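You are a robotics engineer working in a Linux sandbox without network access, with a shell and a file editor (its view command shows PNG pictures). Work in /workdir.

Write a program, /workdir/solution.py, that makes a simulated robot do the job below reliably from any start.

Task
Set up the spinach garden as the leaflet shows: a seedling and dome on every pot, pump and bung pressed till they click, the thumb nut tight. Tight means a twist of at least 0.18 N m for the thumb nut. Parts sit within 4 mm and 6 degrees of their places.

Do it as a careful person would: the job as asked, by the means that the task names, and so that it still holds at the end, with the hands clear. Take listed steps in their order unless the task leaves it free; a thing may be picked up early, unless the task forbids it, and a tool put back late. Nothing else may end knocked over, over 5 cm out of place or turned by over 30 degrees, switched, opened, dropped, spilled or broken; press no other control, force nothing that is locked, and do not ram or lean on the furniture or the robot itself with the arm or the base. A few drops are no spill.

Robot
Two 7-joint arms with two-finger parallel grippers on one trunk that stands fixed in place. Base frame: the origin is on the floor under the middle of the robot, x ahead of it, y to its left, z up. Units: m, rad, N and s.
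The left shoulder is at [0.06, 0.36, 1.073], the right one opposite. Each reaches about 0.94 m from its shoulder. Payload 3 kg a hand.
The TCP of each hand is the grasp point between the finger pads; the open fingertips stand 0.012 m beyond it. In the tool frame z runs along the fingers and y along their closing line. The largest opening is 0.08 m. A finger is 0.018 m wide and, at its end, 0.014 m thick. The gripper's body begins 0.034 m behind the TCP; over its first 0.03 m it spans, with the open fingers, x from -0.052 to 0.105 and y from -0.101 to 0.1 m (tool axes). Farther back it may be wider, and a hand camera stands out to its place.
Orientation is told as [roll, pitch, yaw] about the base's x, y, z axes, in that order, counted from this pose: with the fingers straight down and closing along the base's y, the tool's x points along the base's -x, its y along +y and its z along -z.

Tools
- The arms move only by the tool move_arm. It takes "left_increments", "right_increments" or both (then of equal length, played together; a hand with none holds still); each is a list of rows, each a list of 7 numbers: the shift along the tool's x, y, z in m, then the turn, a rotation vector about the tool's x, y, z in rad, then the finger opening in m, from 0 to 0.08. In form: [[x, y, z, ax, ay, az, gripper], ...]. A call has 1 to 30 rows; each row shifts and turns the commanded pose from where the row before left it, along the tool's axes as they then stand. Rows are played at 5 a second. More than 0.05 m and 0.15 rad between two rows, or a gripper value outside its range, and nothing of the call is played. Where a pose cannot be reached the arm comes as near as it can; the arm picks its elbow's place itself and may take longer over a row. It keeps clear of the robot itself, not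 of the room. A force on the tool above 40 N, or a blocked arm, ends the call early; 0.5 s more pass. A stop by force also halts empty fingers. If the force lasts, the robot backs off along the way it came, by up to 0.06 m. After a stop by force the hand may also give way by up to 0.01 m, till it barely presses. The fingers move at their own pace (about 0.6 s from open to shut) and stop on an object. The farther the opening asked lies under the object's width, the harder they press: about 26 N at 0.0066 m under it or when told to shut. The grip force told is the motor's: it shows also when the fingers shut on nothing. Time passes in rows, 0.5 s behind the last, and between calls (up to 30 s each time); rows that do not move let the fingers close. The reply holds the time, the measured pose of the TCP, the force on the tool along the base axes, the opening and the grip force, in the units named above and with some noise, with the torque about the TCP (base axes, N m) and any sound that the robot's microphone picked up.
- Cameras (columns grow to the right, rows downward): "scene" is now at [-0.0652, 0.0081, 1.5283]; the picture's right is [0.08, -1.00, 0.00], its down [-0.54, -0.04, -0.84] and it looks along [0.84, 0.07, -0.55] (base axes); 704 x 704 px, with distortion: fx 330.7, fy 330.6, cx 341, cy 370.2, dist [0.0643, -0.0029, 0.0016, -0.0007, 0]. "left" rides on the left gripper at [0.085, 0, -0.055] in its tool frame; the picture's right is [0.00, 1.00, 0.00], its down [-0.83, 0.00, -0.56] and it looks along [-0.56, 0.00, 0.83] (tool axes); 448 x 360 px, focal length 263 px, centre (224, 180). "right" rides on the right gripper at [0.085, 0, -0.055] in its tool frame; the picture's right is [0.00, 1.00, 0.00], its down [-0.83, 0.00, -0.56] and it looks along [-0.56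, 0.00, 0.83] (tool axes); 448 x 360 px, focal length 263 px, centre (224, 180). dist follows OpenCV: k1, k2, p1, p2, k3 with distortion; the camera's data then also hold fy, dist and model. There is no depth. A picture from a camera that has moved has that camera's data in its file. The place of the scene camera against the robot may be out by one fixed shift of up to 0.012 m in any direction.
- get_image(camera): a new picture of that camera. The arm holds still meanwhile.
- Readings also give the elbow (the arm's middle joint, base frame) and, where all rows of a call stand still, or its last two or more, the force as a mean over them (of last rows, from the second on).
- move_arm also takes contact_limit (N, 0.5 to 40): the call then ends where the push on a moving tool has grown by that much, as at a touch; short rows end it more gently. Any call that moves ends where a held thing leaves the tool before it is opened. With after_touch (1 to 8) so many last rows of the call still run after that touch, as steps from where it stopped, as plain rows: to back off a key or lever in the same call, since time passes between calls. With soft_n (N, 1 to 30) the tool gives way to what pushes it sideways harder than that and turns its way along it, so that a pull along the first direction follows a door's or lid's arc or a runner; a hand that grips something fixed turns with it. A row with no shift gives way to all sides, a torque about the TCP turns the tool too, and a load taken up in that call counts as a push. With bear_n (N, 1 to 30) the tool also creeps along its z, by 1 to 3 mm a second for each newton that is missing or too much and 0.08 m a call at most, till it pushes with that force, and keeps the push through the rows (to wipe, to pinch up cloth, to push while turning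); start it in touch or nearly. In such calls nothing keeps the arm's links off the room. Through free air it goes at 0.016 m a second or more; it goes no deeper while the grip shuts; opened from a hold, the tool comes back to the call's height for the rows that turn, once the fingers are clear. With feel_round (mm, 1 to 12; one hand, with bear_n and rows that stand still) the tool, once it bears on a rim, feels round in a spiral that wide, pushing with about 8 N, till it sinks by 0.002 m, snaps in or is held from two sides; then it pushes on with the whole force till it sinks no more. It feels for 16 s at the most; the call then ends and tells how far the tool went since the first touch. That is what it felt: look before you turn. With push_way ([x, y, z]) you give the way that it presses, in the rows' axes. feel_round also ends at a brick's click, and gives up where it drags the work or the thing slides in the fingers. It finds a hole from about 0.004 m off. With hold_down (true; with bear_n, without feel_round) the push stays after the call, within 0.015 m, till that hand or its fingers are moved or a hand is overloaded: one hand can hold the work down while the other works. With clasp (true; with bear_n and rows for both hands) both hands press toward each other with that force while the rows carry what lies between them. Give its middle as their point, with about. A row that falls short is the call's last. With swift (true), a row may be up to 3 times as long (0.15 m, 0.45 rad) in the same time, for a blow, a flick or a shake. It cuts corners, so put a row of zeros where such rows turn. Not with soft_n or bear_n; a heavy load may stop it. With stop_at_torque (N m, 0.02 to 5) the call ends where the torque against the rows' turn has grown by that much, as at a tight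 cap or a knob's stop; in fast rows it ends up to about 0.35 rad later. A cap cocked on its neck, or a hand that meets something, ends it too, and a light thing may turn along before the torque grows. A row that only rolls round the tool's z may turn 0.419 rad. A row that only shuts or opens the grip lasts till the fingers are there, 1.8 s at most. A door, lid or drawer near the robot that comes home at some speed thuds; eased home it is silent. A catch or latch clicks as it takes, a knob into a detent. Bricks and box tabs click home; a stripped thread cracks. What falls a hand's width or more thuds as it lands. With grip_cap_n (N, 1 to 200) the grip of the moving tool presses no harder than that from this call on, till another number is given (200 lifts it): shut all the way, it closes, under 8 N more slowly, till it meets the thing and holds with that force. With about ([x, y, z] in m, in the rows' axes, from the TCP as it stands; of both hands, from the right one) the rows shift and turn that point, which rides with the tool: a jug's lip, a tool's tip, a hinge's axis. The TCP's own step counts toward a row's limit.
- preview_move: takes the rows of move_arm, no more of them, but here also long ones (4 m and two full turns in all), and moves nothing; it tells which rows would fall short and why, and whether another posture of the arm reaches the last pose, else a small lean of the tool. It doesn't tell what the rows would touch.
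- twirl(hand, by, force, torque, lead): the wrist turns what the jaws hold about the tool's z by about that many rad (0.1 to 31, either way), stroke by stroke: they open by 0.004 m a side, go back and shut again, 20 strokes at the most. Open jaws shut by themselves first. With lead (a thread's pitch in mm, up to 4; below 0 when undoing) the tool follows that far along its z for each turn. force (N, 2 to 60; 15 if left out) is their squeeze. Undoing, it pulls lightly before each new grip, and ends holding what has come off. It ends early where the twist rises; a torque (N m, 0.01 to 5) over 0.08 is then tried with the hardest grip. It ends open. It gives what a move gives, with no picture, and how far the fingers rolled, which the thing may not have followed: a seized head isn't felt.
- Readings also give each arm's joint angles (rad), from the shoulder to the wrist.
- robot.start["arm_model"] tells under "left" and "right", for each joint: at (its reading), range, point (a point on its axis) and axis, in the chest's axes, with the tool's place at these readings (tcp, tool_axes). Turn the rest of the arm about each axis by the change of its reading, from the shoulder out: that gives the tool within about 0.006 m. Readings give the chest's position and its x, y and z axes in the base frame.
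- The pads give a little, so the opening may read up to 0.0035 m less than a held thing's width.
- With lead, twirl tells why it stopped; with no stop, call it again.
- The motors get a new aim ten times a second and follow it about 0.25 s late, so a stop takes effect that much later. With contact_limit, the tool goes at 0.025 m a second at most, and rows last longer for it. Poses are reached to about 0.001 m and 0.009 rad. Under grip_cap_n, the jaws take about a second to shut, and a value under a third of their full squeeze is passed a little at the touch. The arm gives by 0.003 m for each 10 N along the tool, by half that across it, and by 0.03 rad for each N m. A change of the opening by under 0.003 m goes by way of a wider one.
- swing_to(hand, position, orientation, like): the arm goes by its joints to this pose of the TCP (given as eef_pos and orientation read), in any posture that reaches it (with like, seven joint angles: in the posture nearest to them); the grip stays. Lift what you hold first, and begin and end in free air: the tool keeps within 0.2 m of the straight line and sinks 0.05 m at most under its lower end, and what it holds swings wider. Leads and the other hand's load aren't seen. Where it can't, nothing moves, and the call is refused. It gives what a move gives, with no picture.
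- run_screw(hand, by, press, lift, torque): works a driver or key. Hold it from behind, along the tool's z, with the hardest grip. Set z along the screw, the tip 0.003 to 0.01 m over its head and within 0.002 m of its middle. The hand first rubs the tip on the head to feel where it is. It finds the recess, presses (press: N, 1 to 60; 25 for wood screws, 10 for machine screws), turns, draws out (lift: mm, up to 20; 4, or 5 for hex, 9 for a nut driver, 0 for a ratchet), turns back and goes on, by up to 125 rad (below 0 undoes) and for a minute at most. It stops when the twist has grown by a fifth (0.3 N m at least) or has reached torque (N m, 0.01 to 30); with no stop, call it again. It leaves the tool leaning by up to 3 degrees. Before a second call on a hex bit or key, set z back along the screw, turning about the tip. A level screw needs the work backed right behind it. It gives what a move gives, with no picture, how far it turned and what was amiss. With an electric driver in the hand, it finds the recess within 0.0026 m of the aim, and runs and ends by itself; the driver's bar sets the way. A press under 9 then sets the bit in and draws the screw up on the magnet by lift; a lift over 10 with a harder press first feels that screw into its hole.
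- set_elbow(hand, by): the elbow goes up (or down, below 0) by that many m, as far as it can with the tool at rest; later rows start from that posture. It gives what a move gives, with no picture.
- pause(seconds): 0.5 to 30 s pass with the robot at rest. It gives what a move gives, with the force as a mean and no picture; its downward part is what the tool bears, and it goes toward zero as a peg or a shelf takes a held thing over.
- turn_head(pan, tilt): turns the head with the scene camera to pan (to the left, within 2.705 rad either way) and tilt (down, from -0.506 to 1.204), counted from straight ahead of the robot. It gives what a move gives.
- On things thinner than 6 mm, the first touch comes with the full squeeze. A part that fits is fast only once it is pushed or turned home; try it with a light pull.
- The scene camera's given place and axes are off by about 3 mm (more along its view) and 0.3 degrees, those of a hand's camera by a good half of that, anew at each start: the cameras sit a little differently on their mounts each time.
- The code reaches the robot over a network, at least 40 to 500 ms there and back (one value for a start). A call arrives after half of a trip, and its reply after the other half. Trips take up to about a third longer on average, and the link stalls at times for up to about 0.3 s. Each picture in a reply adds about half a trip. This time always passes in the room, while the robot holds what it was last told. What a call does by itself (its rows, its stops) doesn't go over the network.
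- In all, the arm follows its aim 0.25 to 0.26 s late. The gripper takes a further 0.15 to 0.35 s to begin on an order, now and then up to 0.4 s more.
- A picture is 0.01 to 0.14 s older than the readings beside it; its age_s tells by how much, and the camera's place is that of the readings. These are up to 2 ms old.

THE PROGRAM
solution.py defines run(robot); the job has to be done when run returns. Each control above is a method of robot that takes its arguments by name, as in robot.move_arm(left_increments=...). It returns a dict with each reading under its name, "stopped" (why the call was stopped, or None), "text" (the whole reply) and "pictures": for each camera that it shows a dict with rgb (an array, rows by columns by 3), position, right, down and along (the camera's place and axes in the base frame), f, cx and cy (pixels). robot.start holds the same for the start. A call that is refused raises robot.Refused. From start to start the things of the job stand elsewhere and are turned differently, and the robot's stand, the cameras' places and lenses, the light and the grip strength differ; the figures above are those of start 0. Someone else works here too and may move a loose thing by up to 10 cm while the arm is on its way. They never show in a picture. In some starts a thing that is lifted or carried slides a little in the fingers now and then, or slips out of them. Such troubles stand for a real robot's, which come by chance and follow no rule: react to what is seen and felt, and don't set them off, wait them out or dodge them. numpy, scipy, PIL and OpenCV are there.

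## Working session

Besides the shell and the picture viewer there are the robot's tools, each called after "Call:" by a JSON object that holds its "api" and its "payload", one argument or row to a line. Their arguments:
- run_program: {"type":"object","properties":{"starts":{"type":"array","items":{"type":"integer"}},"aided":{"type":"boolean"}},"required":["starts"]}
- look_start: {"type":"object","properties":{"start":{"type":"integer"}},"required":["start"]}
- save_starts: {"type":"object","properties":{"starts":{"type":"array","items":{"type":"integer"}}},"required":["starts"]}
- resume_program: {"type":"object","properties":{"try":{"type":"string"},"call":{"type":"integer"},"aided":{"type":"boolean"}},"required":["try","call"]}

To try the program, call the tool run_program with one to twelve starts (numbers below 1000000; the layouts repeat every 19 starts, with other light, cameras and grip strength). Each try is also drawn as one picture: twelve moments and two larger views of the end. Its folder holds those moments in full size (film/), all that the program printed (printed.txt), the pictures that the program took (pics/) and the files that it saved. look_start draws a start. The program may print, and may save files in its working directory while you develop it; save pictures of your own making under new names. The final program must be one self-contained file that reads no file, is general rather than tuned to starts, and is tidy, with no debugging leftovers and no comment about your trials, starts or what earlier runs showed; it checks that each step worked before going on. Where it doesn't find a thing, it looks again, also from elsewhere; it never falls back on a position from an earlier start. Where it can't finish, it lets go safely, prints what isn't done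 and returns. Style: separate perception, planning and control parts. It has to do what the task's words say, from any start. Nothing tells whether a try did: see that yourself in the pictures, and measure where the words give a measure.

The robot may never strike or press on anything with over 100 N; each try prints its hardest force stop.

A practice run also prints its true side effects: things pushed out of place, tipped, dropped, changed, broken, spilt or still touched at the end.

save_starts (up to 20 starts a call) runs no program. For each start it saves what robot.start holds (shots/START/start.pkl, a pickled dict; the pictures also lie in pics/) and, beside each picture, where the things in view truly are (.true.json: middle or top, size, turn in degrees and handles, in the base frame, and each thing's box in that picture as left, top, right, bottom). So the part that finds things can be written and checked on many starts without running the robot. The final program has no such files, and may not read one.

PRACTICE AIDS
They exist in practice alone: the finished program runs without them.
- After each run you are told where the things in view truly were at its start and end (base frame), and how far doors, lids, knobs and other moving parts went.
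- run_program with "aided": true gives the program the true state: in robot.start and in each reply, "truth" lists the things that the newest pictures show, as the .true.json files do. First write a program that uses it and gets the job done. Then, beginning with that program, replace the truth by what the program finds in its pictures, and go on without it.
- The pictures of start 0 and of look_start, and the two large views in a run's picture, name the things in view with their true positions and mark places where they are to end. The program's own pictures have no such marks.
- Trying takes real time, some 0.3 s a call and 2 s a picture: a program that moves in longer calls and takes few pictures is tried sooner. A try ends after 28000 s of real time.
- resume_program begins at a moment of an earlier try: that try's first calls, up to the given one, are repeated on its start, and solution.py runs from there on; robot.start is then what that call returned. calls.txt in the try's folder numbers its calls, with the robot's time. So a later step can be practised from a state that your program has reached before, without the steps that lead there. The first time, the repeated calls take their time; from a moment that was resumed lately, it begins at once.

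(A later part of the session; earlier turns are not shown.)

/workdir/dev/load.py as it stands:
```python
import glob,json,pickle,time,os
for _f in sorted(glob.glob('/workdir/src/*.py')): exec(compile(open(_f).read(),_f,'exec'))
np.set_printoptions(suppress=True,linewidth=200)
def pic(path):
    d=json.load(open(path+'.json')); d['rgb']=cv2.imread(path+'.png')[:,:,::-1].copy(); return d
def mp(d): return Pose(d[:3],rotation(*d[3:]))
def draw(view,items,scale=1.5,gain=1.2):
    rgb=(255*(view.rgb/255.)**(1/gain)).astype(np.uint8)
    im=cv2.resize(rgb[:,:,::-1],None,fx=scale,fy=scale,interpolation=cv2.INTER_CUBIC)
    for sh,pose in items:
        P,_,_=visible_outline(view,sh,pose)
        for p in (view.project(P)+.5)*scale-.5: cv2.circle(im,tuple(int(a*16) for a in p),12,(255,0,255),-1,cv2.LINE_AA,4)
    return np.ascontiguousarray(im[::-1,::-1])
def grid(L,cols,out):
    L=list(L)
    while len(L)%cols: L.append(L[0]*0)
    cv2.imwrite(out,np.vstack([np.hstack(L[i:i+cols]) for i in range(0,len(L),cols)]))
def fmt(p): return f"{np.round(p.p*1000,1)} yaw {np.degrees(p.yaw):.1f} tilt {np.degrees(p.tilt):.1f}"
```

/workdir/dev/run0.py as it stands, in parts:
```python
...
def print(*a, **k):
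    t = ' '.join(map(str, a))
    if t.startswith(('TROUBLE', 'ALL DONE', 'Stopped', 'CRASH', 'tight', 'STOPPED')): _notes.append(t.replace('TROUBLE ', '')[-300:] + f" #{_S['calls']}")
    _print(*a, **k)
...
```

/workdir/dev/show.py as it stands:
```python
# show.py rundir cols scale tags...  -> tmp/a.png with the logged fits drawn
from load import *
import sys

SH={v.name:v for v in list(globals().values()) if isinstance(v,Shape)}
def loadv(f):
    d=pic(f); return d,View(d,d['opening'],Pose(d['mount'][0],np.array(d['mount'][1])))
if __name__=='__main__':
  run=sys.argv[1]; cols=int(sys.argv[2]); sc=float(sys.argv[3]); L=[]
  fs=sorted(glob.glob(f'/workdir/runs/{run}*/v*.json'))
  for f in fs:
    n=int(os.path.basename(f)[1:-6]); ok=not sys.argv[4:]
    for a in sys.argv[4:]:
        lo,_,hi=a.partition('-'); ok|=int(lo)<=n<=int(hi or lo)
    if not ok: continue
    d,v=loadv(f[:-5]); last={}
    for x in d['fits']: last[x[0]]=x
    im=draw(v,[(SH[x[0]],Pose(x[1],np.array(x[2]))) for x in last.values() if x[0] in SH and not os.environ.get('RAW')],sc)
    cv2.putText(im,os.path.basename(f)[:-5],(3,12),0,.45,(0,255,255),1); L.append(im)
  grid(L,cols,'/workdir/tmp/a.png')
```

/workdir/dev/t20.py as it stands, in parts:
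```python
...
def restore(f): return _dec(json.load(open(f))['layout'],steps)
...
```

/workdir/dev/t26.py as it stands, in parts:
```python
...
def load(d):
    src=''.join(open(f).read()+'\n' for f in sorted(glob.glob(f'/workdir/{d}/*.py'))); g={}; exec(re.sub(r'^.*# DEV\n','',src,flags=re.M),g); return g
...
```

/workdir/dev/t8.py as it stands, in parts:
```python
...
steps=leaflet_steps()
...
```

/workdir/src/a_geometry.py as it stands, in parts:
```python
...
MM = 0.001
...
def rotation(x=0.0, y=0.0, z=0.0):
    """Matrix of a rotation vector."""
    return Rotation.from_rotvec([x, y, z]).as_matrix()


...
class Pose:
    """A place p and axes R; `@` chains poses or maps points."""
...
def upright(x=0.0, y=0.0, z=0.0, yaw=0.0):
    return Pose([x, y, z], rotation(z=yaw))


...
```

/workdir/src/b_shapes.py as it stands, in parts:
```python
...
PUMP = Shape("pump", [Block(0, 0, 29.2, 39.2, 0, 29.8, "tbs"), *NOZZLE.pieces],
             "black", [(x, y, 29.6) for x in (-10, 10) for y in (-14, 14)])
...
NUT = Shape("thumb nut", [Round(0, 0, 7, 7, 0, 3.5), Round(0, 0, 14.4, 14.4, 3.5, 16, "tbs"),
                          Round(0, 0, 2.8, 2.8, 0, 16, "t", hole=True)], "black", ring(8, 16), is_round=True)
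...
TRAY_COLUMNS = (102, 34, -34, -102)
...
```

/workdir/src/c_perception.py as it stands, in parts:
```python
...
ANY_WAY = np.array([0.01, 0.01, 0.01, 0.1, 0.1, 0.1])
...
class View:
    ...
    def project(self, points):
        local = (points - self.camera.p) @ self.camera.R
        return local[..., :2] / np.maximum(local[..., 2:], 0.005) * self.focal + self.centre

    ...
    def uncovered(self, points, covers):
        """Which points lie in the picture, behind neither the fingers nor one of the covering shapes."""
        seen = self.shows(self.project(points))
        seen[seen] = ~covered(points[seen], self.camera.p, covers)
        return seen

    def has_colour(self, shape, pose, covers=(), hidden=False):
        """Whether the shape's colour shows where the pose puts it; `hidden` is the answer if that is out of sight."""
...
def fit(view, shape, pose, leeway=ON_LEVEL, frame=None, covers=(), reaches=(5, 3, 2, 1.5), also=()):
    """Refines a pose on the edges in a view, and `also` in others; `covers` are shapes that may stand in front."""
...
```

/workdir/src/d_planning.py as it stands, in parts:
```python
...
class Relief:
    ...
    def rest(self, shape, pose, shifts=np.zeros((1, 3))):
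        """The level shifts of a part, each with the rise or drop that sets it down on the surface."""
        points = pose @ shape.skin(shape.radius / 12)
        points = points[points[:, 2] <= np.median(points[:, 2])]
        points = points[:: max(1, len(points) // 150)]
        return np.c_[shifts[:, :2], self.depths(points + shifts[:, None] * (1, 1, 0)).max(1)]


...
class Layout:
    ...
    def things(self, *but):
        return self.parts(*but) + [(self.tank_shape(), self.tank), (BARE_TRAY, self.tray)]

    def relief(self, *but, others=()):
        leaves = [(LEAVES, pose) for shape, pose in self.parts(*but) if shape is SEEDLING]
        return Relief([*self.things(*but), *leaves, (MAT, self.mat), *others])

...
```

```bash
cd /workdir; sed -n 30,60p runs/051_start210/printed.txt | cut -c1-220; tail -5 runs/051_start210/printed.txt | cut -c1-300; ls runs/051_start210 | head -30; cd dev; RAW=1 python3 show.py 051_start210 4 1.0 17-50
```

```text
  #18 t42.5 r 1  p[824.6, -370.3, 812.3] o[-0.002, 0.002, 0.108] F[0.4, -0.9, 0.0] M[0.01, 0.02, -0.01] w24.1/0.1 ey-0.35 q[0.1, 1.0, -0.2] 
  #19 t44.5 r 6 {'contact_limit': 3.0} p[824.3, -369.5, 791.2] o[-0.002, 0.002, 0.108] F[-0.7, -0.1, -0.3] M[-0.01, -0.01, -0.04] w24.1/0.1 ey-0.35 q[0.1, 1.0, -0.2] 
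  #20 t45.9 r 1 {'grip_cap_n': 200} p[824.3, -369.6, 791.4] o[-0.002, 0.002, 0.108] F[0.03, 0.11, 0.22] M[0.0, 0.02, 0.0] w9.4/21.0 ey-0.35 q[0.1, 1.0, -0.2] 
  #21 look v021r tool-reading [-0.19 -0.36 -0.38] [ 0.4  0.2 -1.5]
    fit pump: [ 824.6 -369.9  748. ] y6.1 t1.3 d[0.7 0.1 0.4] m0.92 v0.57
  #22 t47.4 r 2  p[824.7, -370.0, 806.4] o[-0.002, 0.002, 0.108] F[0.1, -0.1, -0.7] M[0.03, 0.03, 0.01] w9.4/21.3 ey-0.35 q[0.1, 1.0, -0.2] 
  #23 look v023r tool-reading [ 0.   -0.29 -0.  ] [ 0.3  0.4 -1.7]
    rest 0.95 41
  #24 t50.9 r 10  p[795.4, -175.9, 876.0] o[0.0, 0.0, 0.106] F[0.35, 0.29, -0.1] M[-0.01, -0.02, -0.01] w24.4/0.0 ey-0.28 q[0.1, 1.0, 0.1] ['heard: thud']
TROUBLE pump DROPPED at 0.35
  #25 t51.8 r 1  p[795.4, -176.1, 905.5] o[0.0, 0.0, 0.106] F[0.3, 0.3, -0.8] M[0.01, 0.02, 0.05] w24.4/0.0 ey-0.28 q[0.1, 1.1, 0.1] 
-- hover #25 [0.11 0.   0.  ] z 44 w 9.8 part [ 824.2 -370.   748. ] y6.2 t0.0 [False, 0, 0]
  #26 t55.4 r 13  p[825.1, -369.7, 825.6] o[0.0, -0.002, 0.108] F[-0.24, -0.02, -0.54] M[-0.02, 0.01, 0.01] w24.4/0.0 ey-0.35 q[0.1, 1.0, -0.2] 
  #27 look v027r tool-reading [-0.02 -0.11 -0.4 ] [-0.1  0.8 -1. ]
    fit pump: [ 809.4 -371.7  762.9] y6.2 t90.0 d[0. 0. 0.] m0.00 v1.00
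    search pump 0.007 nothing
-- hunt #27
  #28 t59.8 r 15  p[692.2, -216.8, 1002.3] o[0.0, -0.005, 0.004] F[-0.1, 0.03, 0.36] M[-0.03, -0.01, 0.01] w79.7/0.1 ey-0.31 q[0.0, 1.0, 0.2] 
  #29 look v029r tool-reading [-0.13  0.01 -0.09] [-0.6  0.1 -2.3]
    neighbours [] lost []
    search r180 1.7s pump: [ 805.7 -200.4  748. ] y66.0 t0.0 d[ -4.1  15.5 -12. ] m0.47 v0.93
    search r180 5.8s pump: [ 782.3 -212.4  781.7] y55.1 t90.0 d[-27.5   3.5  21.7] m0.44 v1.00
    search r180 6.9s pump: [ 735.8 -193.3  814.8] y22.0 t90.0 d[-74.   22.6  54.8] m0.48 v0.98
  #30 t77.2 r 6  p[734.3, -258.8, 1001.3] o[0.002, -0.002, 0.562] F[0.6, 0.3, -0.5] M[0.01, 0.0, -0.04] w79.7/0.0 ey-0.33 q[0.0, 1.1, -0.4] 
  #31 t78.9 r 5  p[775.8, -298.8, 1002.2] o[0.004, 0.0, 1.129] F[0.4, 1.6, 0.6] M[-0.03, 0.01, -0.01] w79.7/0.0 ey-0.34 q[-0.0, 1.2, -1.0] 
  #32 t81.1 r 7  p[809.2, -334.0, 1002.7] o[0.0, 0.0, 1.567] F[0.41, -0.18, 0.28] M[-0.02, -0.02, 0.01] w79.7/0.0 ey-0.36 q[-0.1, 1.2, -1.5] 
  #33 look v033r tool-reading [ 0.25 -0.1  -0.1 ] [ 0.1  1.1 -1.1]
    neighbours [] lost []
    search r180 1.7s pump: [ 801.6 -203.7  767.1] y6.2 t0.0 d[-8.2 12.2  7.1] m0.63 v1.00
    search r180 6.8s pump: [ 790.4 -225.5  781.7] y10.6 t90.0 d[-19.3  -9.6  21.7] m0.52 v1.00
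    search r180 6.8s pump: [ 808.1 -239.9  786.7] y-168.7 t90.0 d[ -1.7 -24.   26.7] m0.48 v1.00
  #421 t2646.7 r 3  p[780.7, -261.0, 1041.4] o[-0.003, 0.0, -1.199] F[0.3, 0.6, -0.6] M[-0.01, 0.04, 0.02] w79.7/0.0 ey-0.28 q[0.3, 1.3, 1.2] 
Stopped at the pump: it is nowhere to be seen.
Not done: pump, deck, level stick, bung, pot 1, pot 2, pot 3, pot 4, seedling 1, seedling 2, seedling 3, seedling 4, dome 1, dome 2, dome 3, dome 4, post, lamp, thumb nut
============================================================================================================================================================================================================================================================================================================
pump DROPPED at 0.35 #24; pump it is nowhere to be seen #61; pump it is nowhere to be seen #80; pump it is nowhere to be seen #111; pump it is nowhere to be seen #164; pump it is nowhere to be seen #209; pump it is nowhere to be seen #255; pump it is nowhere to be seen #302; pump it is nowhere to be
calls.txt
film
film.png
pics
printed.txt
solution.py
state_pump.json
v005l.json
v005l.png
v012l.json
v012l.png
v017r.json
v017r.png
v021r.json
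v021r.png
v023r.json
v023r.png
v027r.json
v027r.png
v029r.json
v029r.png
v033r.json
v033r.png
v039r.json
v039r.png
v043r.json
v043r.png
v047r.json
v047r.png
v051r.json
```

View /workdir/tmp/a.png

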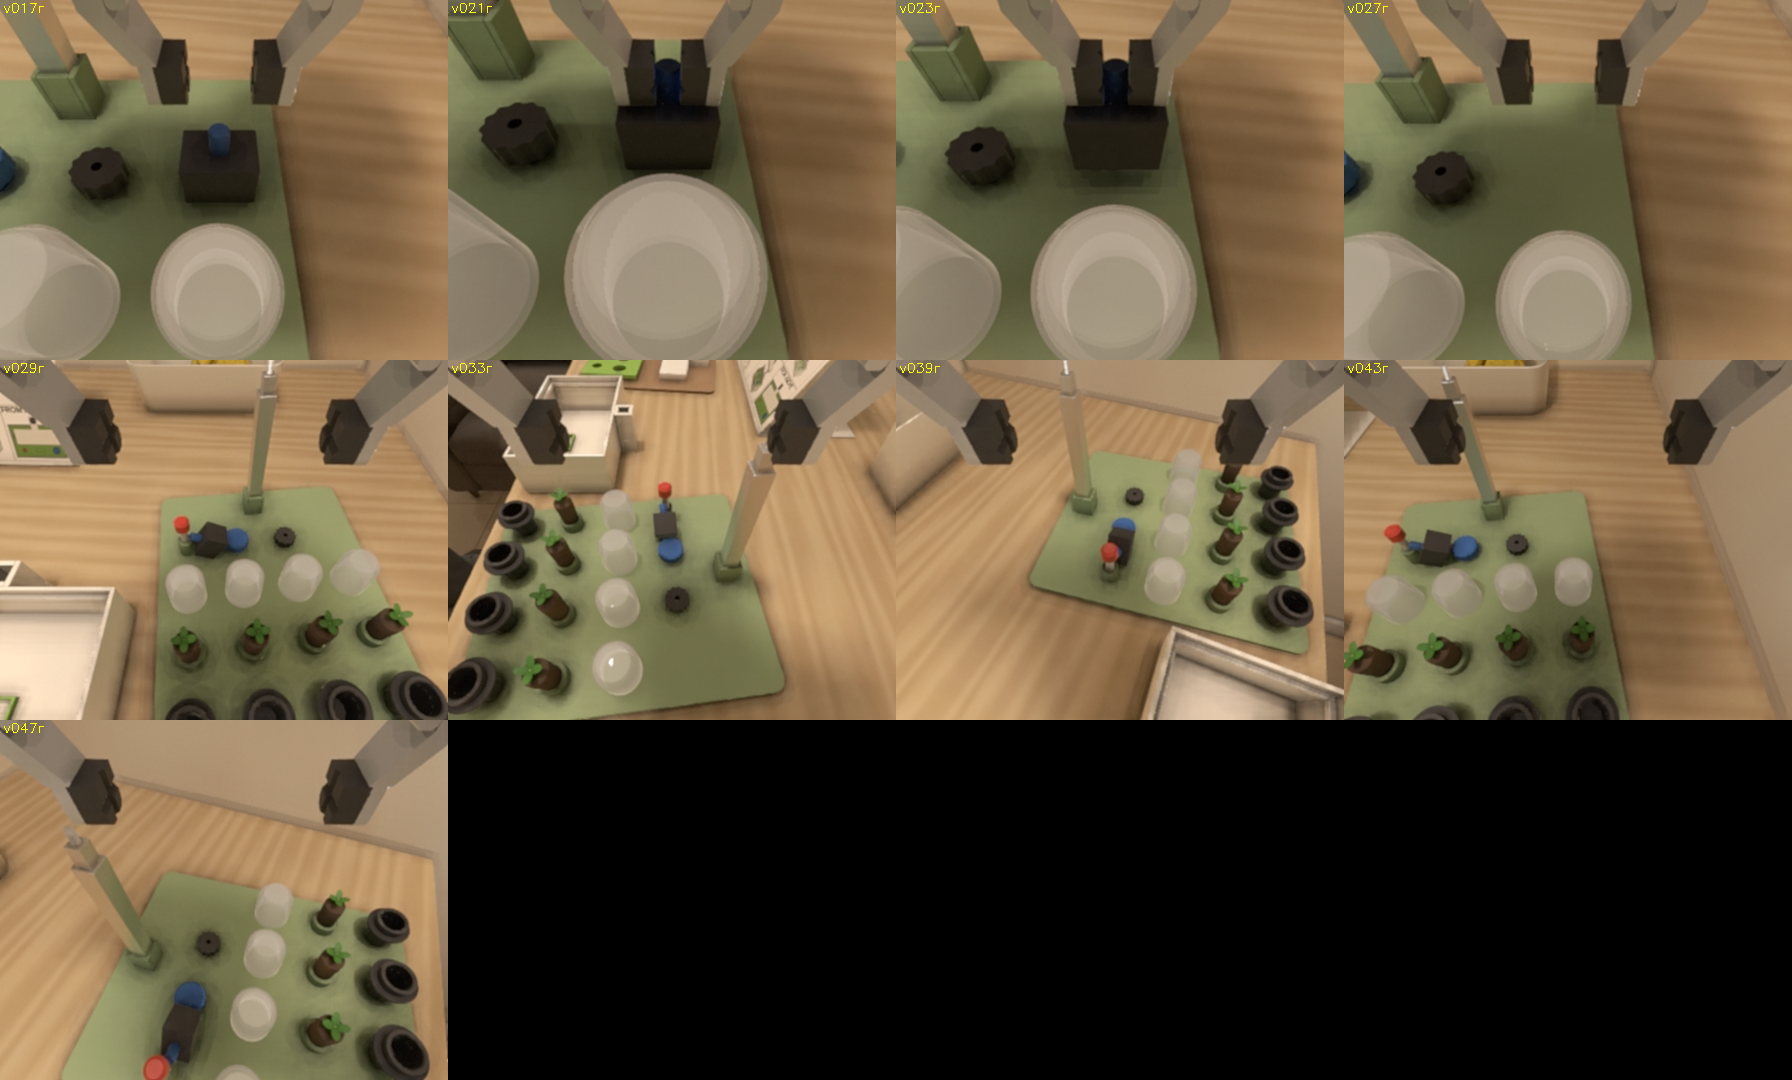

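```bash
cd /workdir/dev; cat t20.py | head -30; cat > t43.py <<'E'
from t20 import *
from show import loadv
d='/workdir/runs/051_start210'
lay=restore(d+'/state_pump.json'); s=steps[0]
views=[loadv(f'{d}/v{n:03d}r')[1] for n in (43,39,33,29)]
covers=lay.things(s); ground=lay.relief(s)
best=[]
for tilt in (.6,.8,1.0,1.2,1.4):
  for yaw in np.arange(-.3,.31,.15):
    R=rotation(z=yaw)@rotation(x=-tilt)
    for z in (.765,.772,.78):
      for y in (-.208,-.2):
        pose=Pose(np.array([.803,y,z])-R@PUMP.middle,R)
        f=fit(views[0],PUMP,pose,ANY_WAY,covers=covers,reaches=(8,5,3,2,2,1.5),also=views[1:])
        best.append(f)
best.sort(key=merit,reverse=True)
for f in best[:3]: print(fmt(f.pose),f.pose.R.round(2).tolist(),f.match,f.merit,ground.rest(PUMP,f.pose))
p=best[0].pose
print([ (round(fit(v,PUMP,p,covers=covers).match,2),v.has_colour(PUMP,p,covers,hidden=True)) for v in views])
pickle.dump((p.p,p.R),open('p210.pkl','wb'))
grid([draw(v,[(PUMP,p)],2) for v in views],2,'/workdir/tmp/a.png')
E
python3 t43.py
```

```text
from t8 import *
import re
src=open('hooks.py').read()
exec(src[src.index('def _dec'):src.index('def _save')])
def restore(f): return _dec(json.load(open(f))['layout'],steps)
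if __name__=='__main__':
    lay=restore('/workdir/runs/041_start7/state_bung.json'); s=steps[3]
    print('tank',fmt(lay.tank),'tray',fmt(lay.tray),[ (o.name,fmt(p)) for o,p in lay.loose.items() if apart(p,lay.home(o))>.003])
    part=Pose((.795,-.187,.7671),rotation(y=np.pi)); lay.loose[s]=part
    print([fmt(l.tank) for l in lay.roomier()],[fmt(l.tank) for l in lay.roomier(s)])
    R=lay.relief(s); G=plan_grasp(s,part,R); print(tool_angles(G.tool),G.tool.p,awkwardness('right',G.tool,G.opening,R))
    grip=squared_grip(s.handling,G.point,G.tool,part); print(list(ways_to_rest(s,G,grip)))
    t=time.time()
    try: L,pl,rest=plan_setting_down(s,G,grip,lay); print(fmt(L.tank),fmt(pl),fmt(rest),tool_angles(pl@grip.inverse()))
    except Trouble as e: print(e)
    print(time.time()-t)
[ 802.9 -213.3  762.3] yaw 5.3 tilt 59.9 [[1.0, -0.04, -0.09], [0.1, 0.5, 0.86], [0.01, -0.86, 0.5]] 0.8482321500778198 0.8482321500778198 [[0.      0.      0.01273]]
[ 802.8 -213.3  762.3] yaw 5.2 tilt 60.0 [[1.0, -0.04, -0.09], [0.1, 0.5, 0.86], [0.01, -0.87, 0.5]] 0.8477956652641296 0.8477956652641296 [[0.         0.         0.00273048]]
[ 802.9 -213.3  762.4] yaw 5.3 tilt 60.1 [[1.0, -0.04, -0.09], [0.1, 0.5, 0.86], [0.01, -0.87, 0.5]] 0.8459776043891907 0.8459776043891907 [[0.         0.         0.00274067]]
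[(0.86, True), (0.79, True), (0.97, True), (0.88, True)]
```

View /workdir/tmp/a.png

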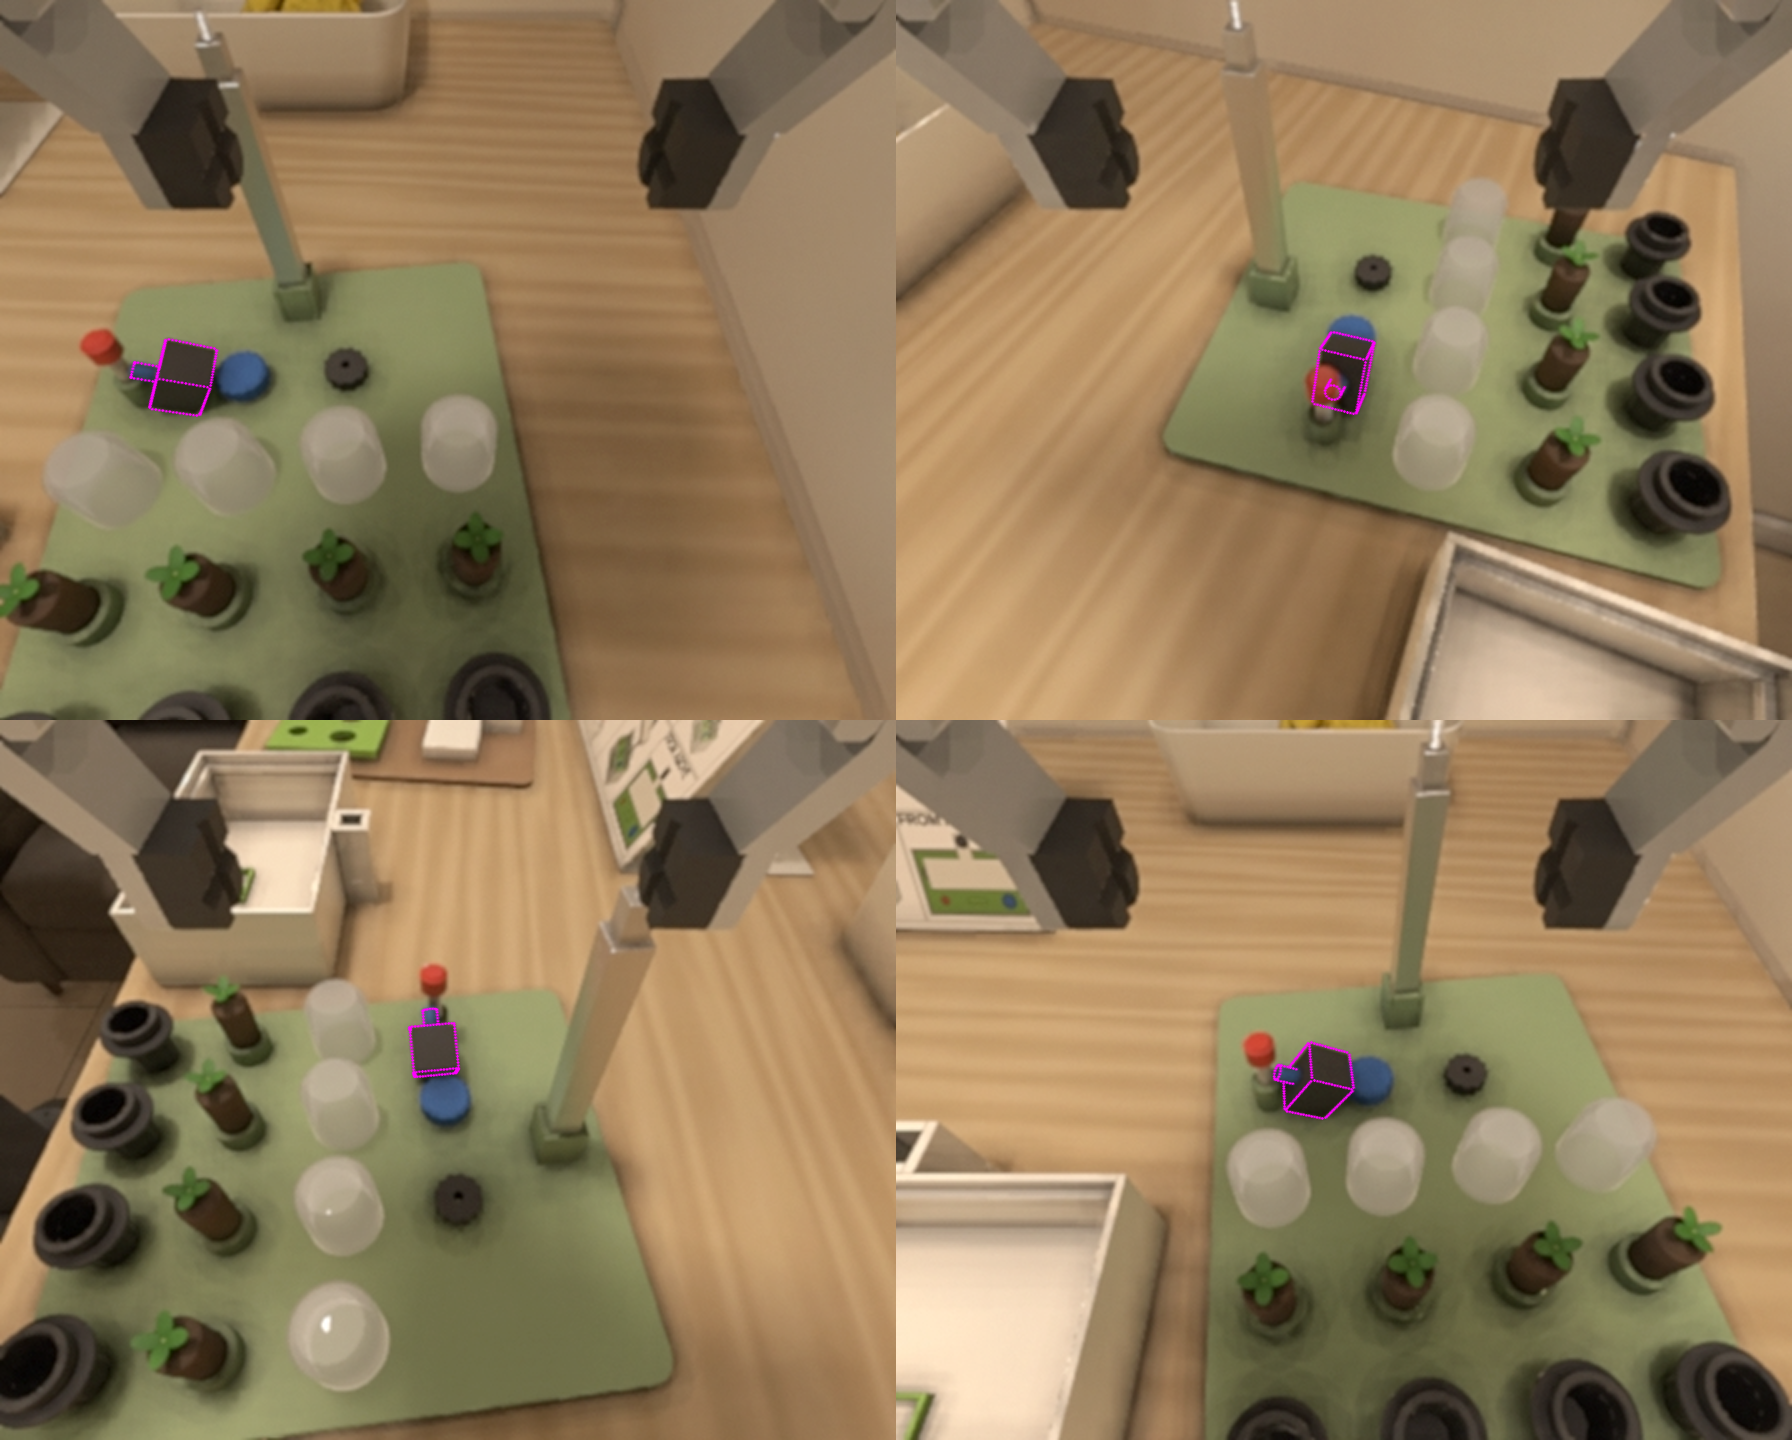

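```bash
cd /workdir; sed -n 826,948p runs/051_start213/printed.txt | cut -c1-150 | grep -v "^  #.* r [0-9]*  p" | head -70; cd dev; python3 show.py 051_start213 4 1.0 456-500
```

```text
    fit thumb nut: [ 810.8 -354.9  748.7] y0.3 t0.5 d[0.  0.1 1. ] m0.61 v0.62
  #456 look v456r tool-reading [-0.41 -0.05 -0.52] [-0.5  1.7  0.6]
    rest 0.95 42
TROUBLE thumb nut DROPPED at 0.85
-- hover #458 [0. 0. 0.] z 17 w 28.8 part [ 811.1 -355.   748. ] y0.2 t0.0 [False, 0, 0]
  #460 look v460r tool-reading [-0.06 -0.1  -0.39] [-0.6  0.6  0.3]
    fit thumb nut: [ 811.1 -355.   748. ] y0.2 t0.0 d[0. 0. 0.] m0.00 v1.00
    search thumb nut 0.007 nothing
    fit thumb nut: [ 811.1 -355.   764. ] y90.0 t180.0 d[0. 0. 0.] m0.00 v1.00
    search thumb nut 0.007 nothing
-- hunt #460
  #462 look v462r tool-reading [-0.13 -0.06 -0.5 ] [0.6 0.4 0.5]
    neighbours [] lost []
    search r180 0.2s thumb nut: [ 670.2 -277.6  764. ] y0.2 t0.0 d[-101.3 -179.     4. ] m0.85 v1.00
    fallen1 thumb nut: [ 670.2 -277.6  764. ] y0.2 t0.0 d[-0.  0.  0.] m0.87 v1.00
    fallen1 thumb nut: [ 669.5 -212.4  764. ] y0.2 t0.0 d[ 0.  -0.1  0. ] m0.80 v1.00
-- hover #462 [ 0. -0. -0.] z 17 w 28.8 part [ 670.2 -277.6  764. ] y0.2 t0.0 [False, 0, 0]
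  #464 t857.9 r set_elbow {'by': 0.1} p[668.8, -277.2, 840.9] o[-0.002, 0.002, 0.002] F[0.1, 0.6, 0.2] M[-0.03, -0.05, 0.0] w43.2/0.0 ey-0.30 q[0.2, 0
  #465 look v465r tool-reading [-0.1  -0.33 -0.26] [ 2.5 -0.1  0.9]
    fit thumb nut: [ 669.6 -276.5  764. ] y0.2 t0.0 d[-0.7  1.1 -0. ] m0.24 v1.00
    search r7 0.1s thumb nut: [ 668.  -283.4  764. ] y0.2 t0.0 d[-2.2 -5.8 -0. ] m0.52 v1.00
    fit thumb nut: [ 671.2 -278.4  780. ] y0.0 t180.0 d[ 0.9 -0.8  0. ] m0.29 v1.00
    search r7 0.0s thumb nut: [ 666.4 -286.3  780. ] y0.0 t180.0 d[-3.9 -8.7 -0. ] m0.64 v1.00
    fallen2 thumb nut: [ 674.8 -288.   764.8] y43.9 t177.5 d[  8.4  -1.7 -15.2] m0.68 v0.39
-- hover #465 [0.  0.8 0. ] z 5 w 26.6 part [ 674.8 -288.   764.8] y43.9 t177.5 [False, 0, 0]
  #468 look v468r tool-reading [-0.92 -0.14 -0.41] [-0.   2.1  1.5]
    fit thumb nut: [ 675.6 -288.7  764.8] y44.0 t177.5 d[ 0.9 -0.7  0. ] m0.84 v0.40
    fit thumb nut: [ 674.2 -288.6  748.8] y0.3 t2.5 d[ 0.2 -0.3  0. ] m0.49 v0.85
    search r7 0.1s thumb nut: [ 674.2 -288.6  748.8] y0.3 t2.5 d[ 0.2 -0.3  0. ] m0.49 v0.85
    fallen2 thumb nut: [ 675.9 -288.8  764.8] y44.3 t177.5 d[ 0.3 -0.1  0. ] m0.92 v0.41
  #470 t866.7 r 6 {'contact_limit': 3.0} p[674.5, -288.6, 763.8] o[-0.003, 0.803, -0.005] F[-0.4, 0.4, -0.2] M[0.0, 0.0, 0.02] w41.0/0.0 ey-0.32 q[0.2
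  #471 t868.0 r 1 {'grip_cap_n': 200} p[674.4, -288.2, 764.1] o[0.0, 0.803, -0.007] F[-0.04, 0.92, 0.21] M[0.04, 0.01, -0.17] w31.2/30.0 ey-0.32 q[0.2
  #472 t869.6 r 1 {'grip_cap_n': 200} p[674.4, -289.1, 764.2] o[0.0, 0.803, 0.002] F[-0.03, 0.77, 0.2] M[0.03, -0.03, 0.01] w40.9/0.0 ey-0.32 q[0.2, 1
TROUBLE thumb nut the fingers did not close on it
-- hover #473 [0.  0.8 0. ] z 5 w 26.7 part [ 675.9 -288.8  764.8] y44.3 t177.5 [False, 0, 0]
  #475 look v475r tool-reading [-0.5   0.19 -0.01] [0.1 1.9 1.7]
    fit thumb nut: [ 675.8 -289.7  764.8] y44.3 t177.5 d[-0.1 -0.9  0. ] m0.80 v0.43
    fit thumb nut: [ 674.6 -289.7  748.8] y0.8 t2.5 d[-0.6 -0.6  0. ] m0.48 v0.84
    search r7 0.1s thumb nut: [ 673.3 -288.9  748.8] y0.8 t2.5 d[-1.9  0.1  0. ] m0.41 v0.88
    fallen1 thumb nut: [ 675.8 -289.7  764.8] y44.4 t177.5 d[ 0. -0.  0.] m0.83 v0.43
-- hover #475 [ 1.96 -0.45  0.  ] z 5 w 28.8 part [ 675.8 -289.7  764.8] y44.4 t177.5 [False, 0, 0]
  #480 t883.1 r set_elbow {'by': 0.1} p[635.8, -298.4, 823.6] o[0.003, -0.244, 1.766] F[-0.2, -0.2, 0.5] M[0.0, 0.01, 0.04] w43.0/0.0 ey-0.40 q[0.1, 0
  #482 t886.5 r set_elbow {'by': 0.1} p[674.9, -289.6, 823.6] o[0.0, -0.45, 1.962] F[-0.4, -0.2, 0.2] M[0.03, 0.0, 0.0] w43.0/0.1 ey-0.39 q[0.3, 0.9, 
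  #483 look v483r tool-reading [ 0.28 -0.04 -0.16] [-0.5  1.6  0.7]
    fit thumb nut: [ 675.9 -291.2  764.8] y44.5 t177.5 d[ 0.1 -1.5  0. ] m0.45 v0.71
    search r7 0.1s thumb nut: [ 676.5 -292.4  764.8] y44.3 t177.5 d[ 0.7 -2.7 -0. ] m0.42 v0.75
    fit thumb nut: [ 675.2 -291.3  748.8] y1.0 t2.5 d[ 0.1 -1.3  0. ] m0.48 v0.99
    search r7 0.0s thumb nut: [ 675.2 -291.3  748.8] y1.1 t2.5 d[ 0.1 -1.3  0. ] m0.49 v0.99
-- hunt #483
  #488 look v488r tool-reading [-0.43  0.16 -0.45] [-0.4  2.6  0.8]
    neighbours [] lost []
    search r180 0.2s thumb nut: [ 664.7 -415.8  764. ] y0.2 t0.0 d[ -10.4 -126.4    4. ] m0.81 v1.00
    fallen1 thumb nut: [ 664.7 -415.8  764. ] y0.2 t0.0 d[ 0.  0. -0.] m0.79 v1.00
    fallen1 thumb nut: [ 664.7 -351.9  764. ] y0.2 t0.0 d[-0.   0.1 -0. ] m0.75 v1.00
    fallen1 thumb nut: [ 664.3 -222.9  764. ] y0.2 t0.0 d[ 0. -0.  0.] m0.73 v1.00
    fallen1 thumb nut: [ 664.5 -287.5  764. ] y0.2 t0.0 d[ 0.  -0.1  0. ] m0.69 v1.00
  #492 look v492r tool-reading [ 0.2  -0.12 -0.43] [0.2 0.8 1.1]
    neighbours [] lost []
    search r180 0.2s thumb nut: [ 674.9 -363.8  764. ] y0.2 t0.0 d[ -0.2 -74.4   4. ] m0.81 v1.00
    search r180 1.4s thumb nut: [ 674.3 -248.   777. ] y90.6 t90.0 d[-0.9 41.4 17. ] m0.80 v1.00
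    search r180 0.2s thumb nut: [ 674.8 -362.3  780. ] y0.0 t180.0 d[ -0.3 -72.9  20. ] m0.84 v1.00
    search r180 1.8s thumb nut: [ 675.5 -421.9  766.7] y-88.8 t25.8 d[   0.4 -132.5    6.7] m0.75 v1.00
    search r180 2.0s thumb nut: [ 672.3 -420.8  773.1] y-65.7 t57.3 d[  -2.8 -131.4   13.1] m0.73 v1.00
    search r180 1.6s thumb nut: [ 675.8 -436.5  782.5] y91.3 t114.6 d[   0.7 -147.1   22.5] m0.79 v1.00
    fallen2 thumb nut: [ 664.5 -415.8  764. ] y0.2 t0.0 d[-0.3 -0.   0. ] m0.56 v1.00
    fallen2 thumb nut: [ 669.1 -352.9  751.9] y0.5 t7.3 d[  4.4  -1.1 -12.1] m0.72 v0.94
    fallen2 thumb nut: [ 664.3 -223.   764. ] y0.2 t0.0 d[ 0.1 -0.1 -0. ] m0.60 v1.00
    fallen2 thumb nut: [ 667.6 -287.8  753.9] y0.3 t6.4 d[  3.1  -0.3 -10.1] m0.71 v0.95
    fallen2 thumb nut: [ 673.5 -422.3  780. ] y0.0 t180.0 d[ 0.4  0.7 -0. ] m0.72 v1.00
    fallen2 thumb nut: [ 676.3 -436.6  782.5] y94.0 t114.6 d[ 0.5 -0.1  0. ] m0.65 v1.00
```

View /workdir/tmp/a.png

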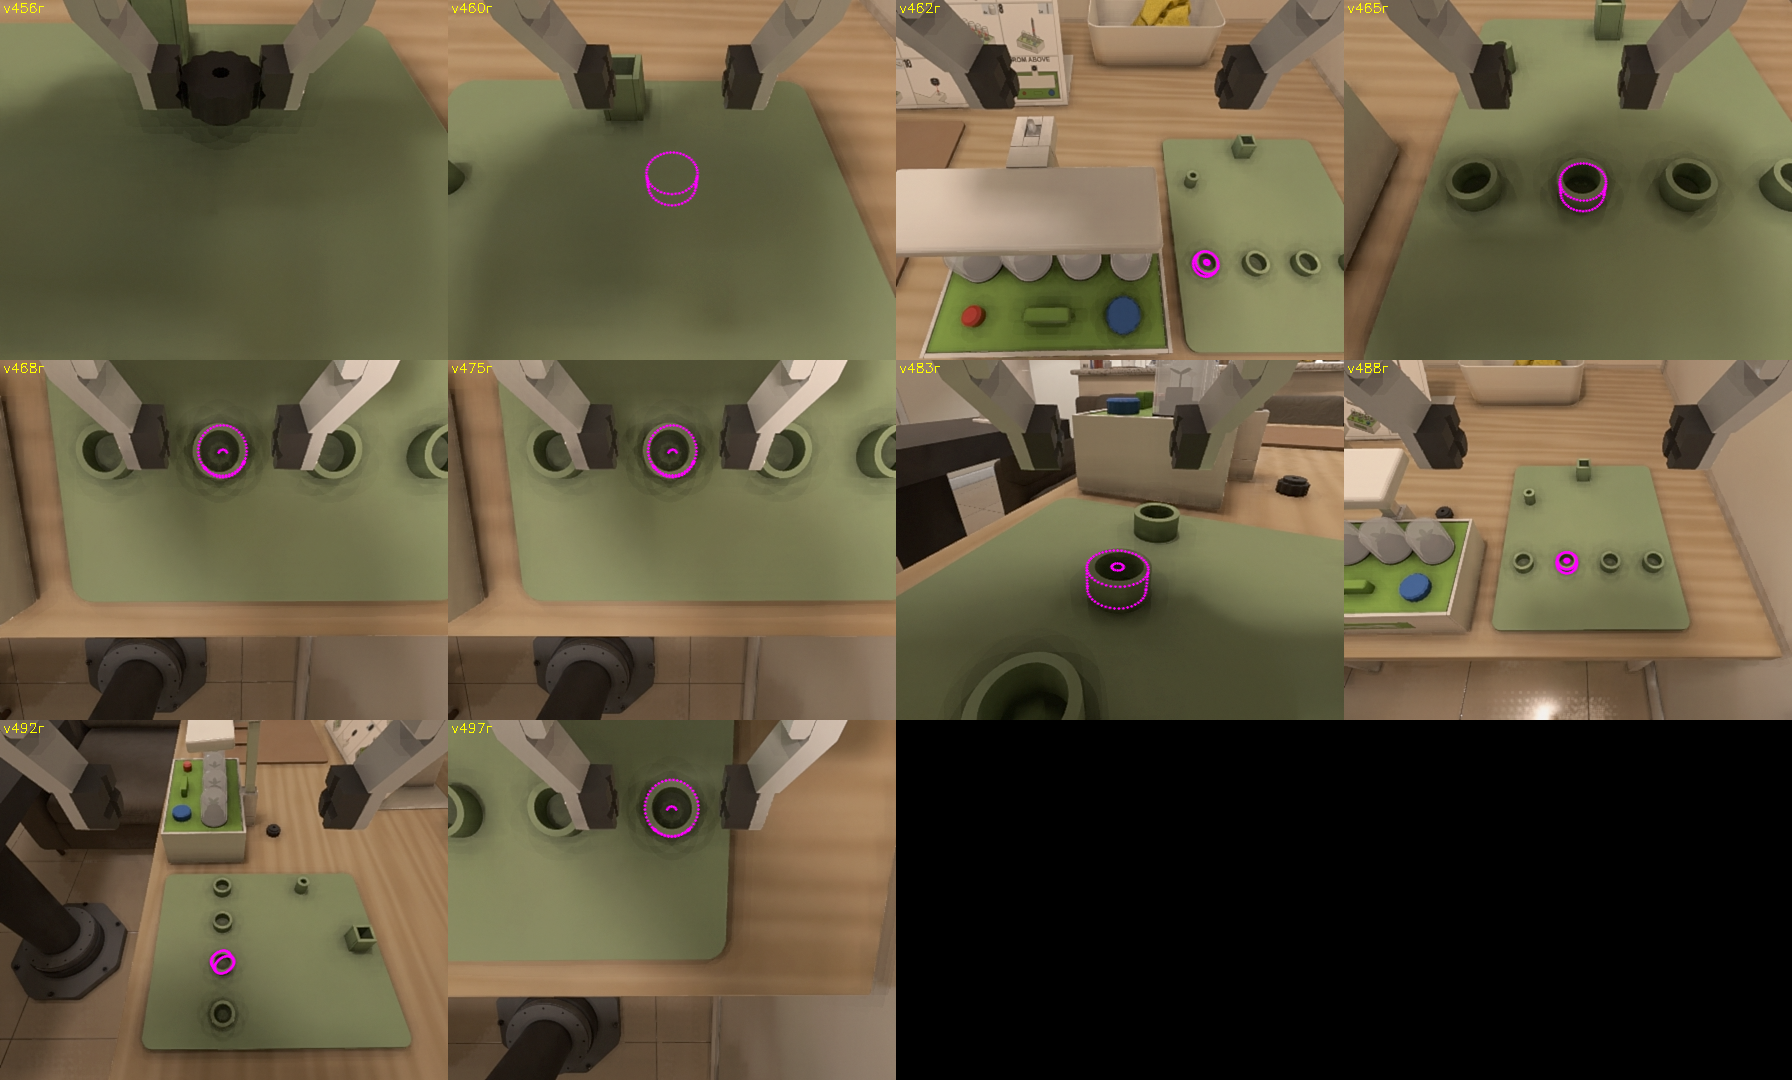

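```bash
cd /workdir/dev; cat > t44.py <<'E'
from show import *
import random, collections
random.seed(1)
fs=[f for d in glob.glob('/workdir/runs/0[45]*') for f in glob.glob(d+'/v*r.json')]
random.shuffle(fs); out=collections.defaultdict(list); t0=time.time()
for f in fs:
    if time.time()-t0>60: break
    m=json.load(open(f)); last={}
    for x in m.get('fits',[]):
        if x[0] in('pump','pot','thumb nut','tray') and x[3]>.72: last[x[0]]=x
    if not last: continue
    d,v=loadv(f[:-5])
    for n,x in last.items():
        sh=SH[n]; pose=Pose(x[1],np.array(x[2])); sp=pose@sh.spots
        px=np.round(v.project(sp[v.uncovered(sp,())])).astype(int)
        if len(px)<3: continue
        r,g,b=np.median(v.image[px[:,1],px[:,0]],axis=0)
        if max(r,g,b)<.62*v.level: out[n].append((float((g+0)**2/((r+4)*(b+4))),round(float(np.linalg.norm(pose.p-v.camera.p)),2),int(r),int(g),int(b),f[14:-5]))
for n,L in out.items():
    L.sort(); a=np.array([l[0] for l in L]); print(n,len(L),np.percentile(a,[0,10,50,90,99]).round(2))
    for l in L[-7:]: print('   ',round(l[0],2),*l[1:])
E
python3 t44.py
```

```text
thumb nut 119 [0.7  0.76 0.86 1.22 1.59]
    1.48 0.36 33 38 22 046_start126/v318r
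    1.48 0.41 47 48 26 051_start213/v488r
    1.52 0.36 16 17 5 047_start200/v535r
    1.52 0.37 18 21 9 047_start207/v708r
    1.55 0.37 34 34 15 051_start212/v474r
    1.6 0.37 25 29 14 047_start206/v689r
    1.76 0.36 20 22 7 043_start8/v558r
pot 944 [0.58 0.71 0.78 0.86 0.99]
    1.03 0.28 72 65 51 051_start209/v247r
    1.05 0.28 80 76 62 042_start121/v270r
    1.05 0.27 55 54 42 047_start201/v327r
    1.05 0.27 62 56 41 043_start2/v166r
    1.06 0.28 60 57 44 047_start203/v430r
    1.07 0.28 69 66 52 047_start201/v408r
    1.08 0.27 58 57 44 047_start203/v316r
pump 261 [0.61 0.72 0.82 0.9  1.04]
    1.0 0.34 15 16 9 047_start206/v027r
    1.0 0.16 30 26 17 051_start212/v033r
    1.0 0.33 46 48 41 047_start207/v027r
    1.01 0.42 65 49 30 051_start208/v029r
    1.1 0.15 32 31 20 041_start3/v034r
    1.12 0.17 29 29 19 045_start6/v029r
    1.12 0.12 29 29 19 045_start6/v033r
```

```bash
cd /workdir/dev; cat > t45.py <<'E'
from t20 import *
from show import loadv,SH
for d in sorted(glob.glob('/workdir/runs/0[45]*')):
    if not os.path.exists(d+'/state_thumbnut.json'): continue
    try: lay=restore(d+'/state_thumbnut.json')
    except Exception: continue
    H=[lay.tray@upright(.067,y*MM) for y in TRAY_COLUMNS]; tr=[];fa=[]
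    for f in sorted(glob.glob(d+'/v*r.json')):
        m=json.load(open(f))
        xs=[x for x in m.get('fits',[]) if x[0]=='thumb nut' and x[3]>.6]
        if not xs or not any(x[4].startswith('search r180') for x in xs): continue
        _,v=loadv(f[:-5])
        for x in xs:
            pose=Pose(x[1],np.array(x[2])); sp=pose@NUT.spots
            px=np.round(v.project(sp[v.uncovered(sp,())])).astype(int)
            if len(px)<3: continue
            r,g,b=np.median(v.image[px[:,1],px[:,0]],axis=0)
            if max(r,g,b)>.62*v.level: continue
            (fa if min(np.hypot(*(pose@NUT.middle-h.p)[:2]) for h in H)<.025 else tr).append(round(float(g*g/((r+4)*(b+4))),2))
    if tr or fa: print(os.path.basename(d),'other',np.percentile(tr,[0,50,100]).round(2) if tr else '',len(tr),'holder',np.percentile(fa,[0,10,50,100]).round(2) if fa else '',len(fa))
E
python3 t45.py
```

```text
042_start122 other [0.81 0.81 0.81] 3 holder  0
043_start8 other [0.86 0.86 0.86] 2 holder [1.41 1.44 1.58 1.76] 2
046_start126 other [0.85 0.85 0.85] 2 holder [1.48 1.49 1.53 1.57] 3
046_start131 other [0.84 0.84 0.84] 2 holder [1.4 1.4 1.4 1.4] 2
047_start200 other [0.83 0.83 0.83] 2 holder [1.34 1.36 1.42 1.52] 3
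047_start206 other [0.88 0.88 0.88] 2 holder [1.6  1.61 1.64 1.78] 3
047_start207 other [0.86 0.86 0.86] 2 holder [1.39 1.39 1.4  1.52] 3
051_start212 other [0.83 0.83 0.83] 2 holder [1.55 1.56 1.62 1.7 ] 2
051_start213 other  0 holder [1.22 1.28 1.44 1.82] 17
```

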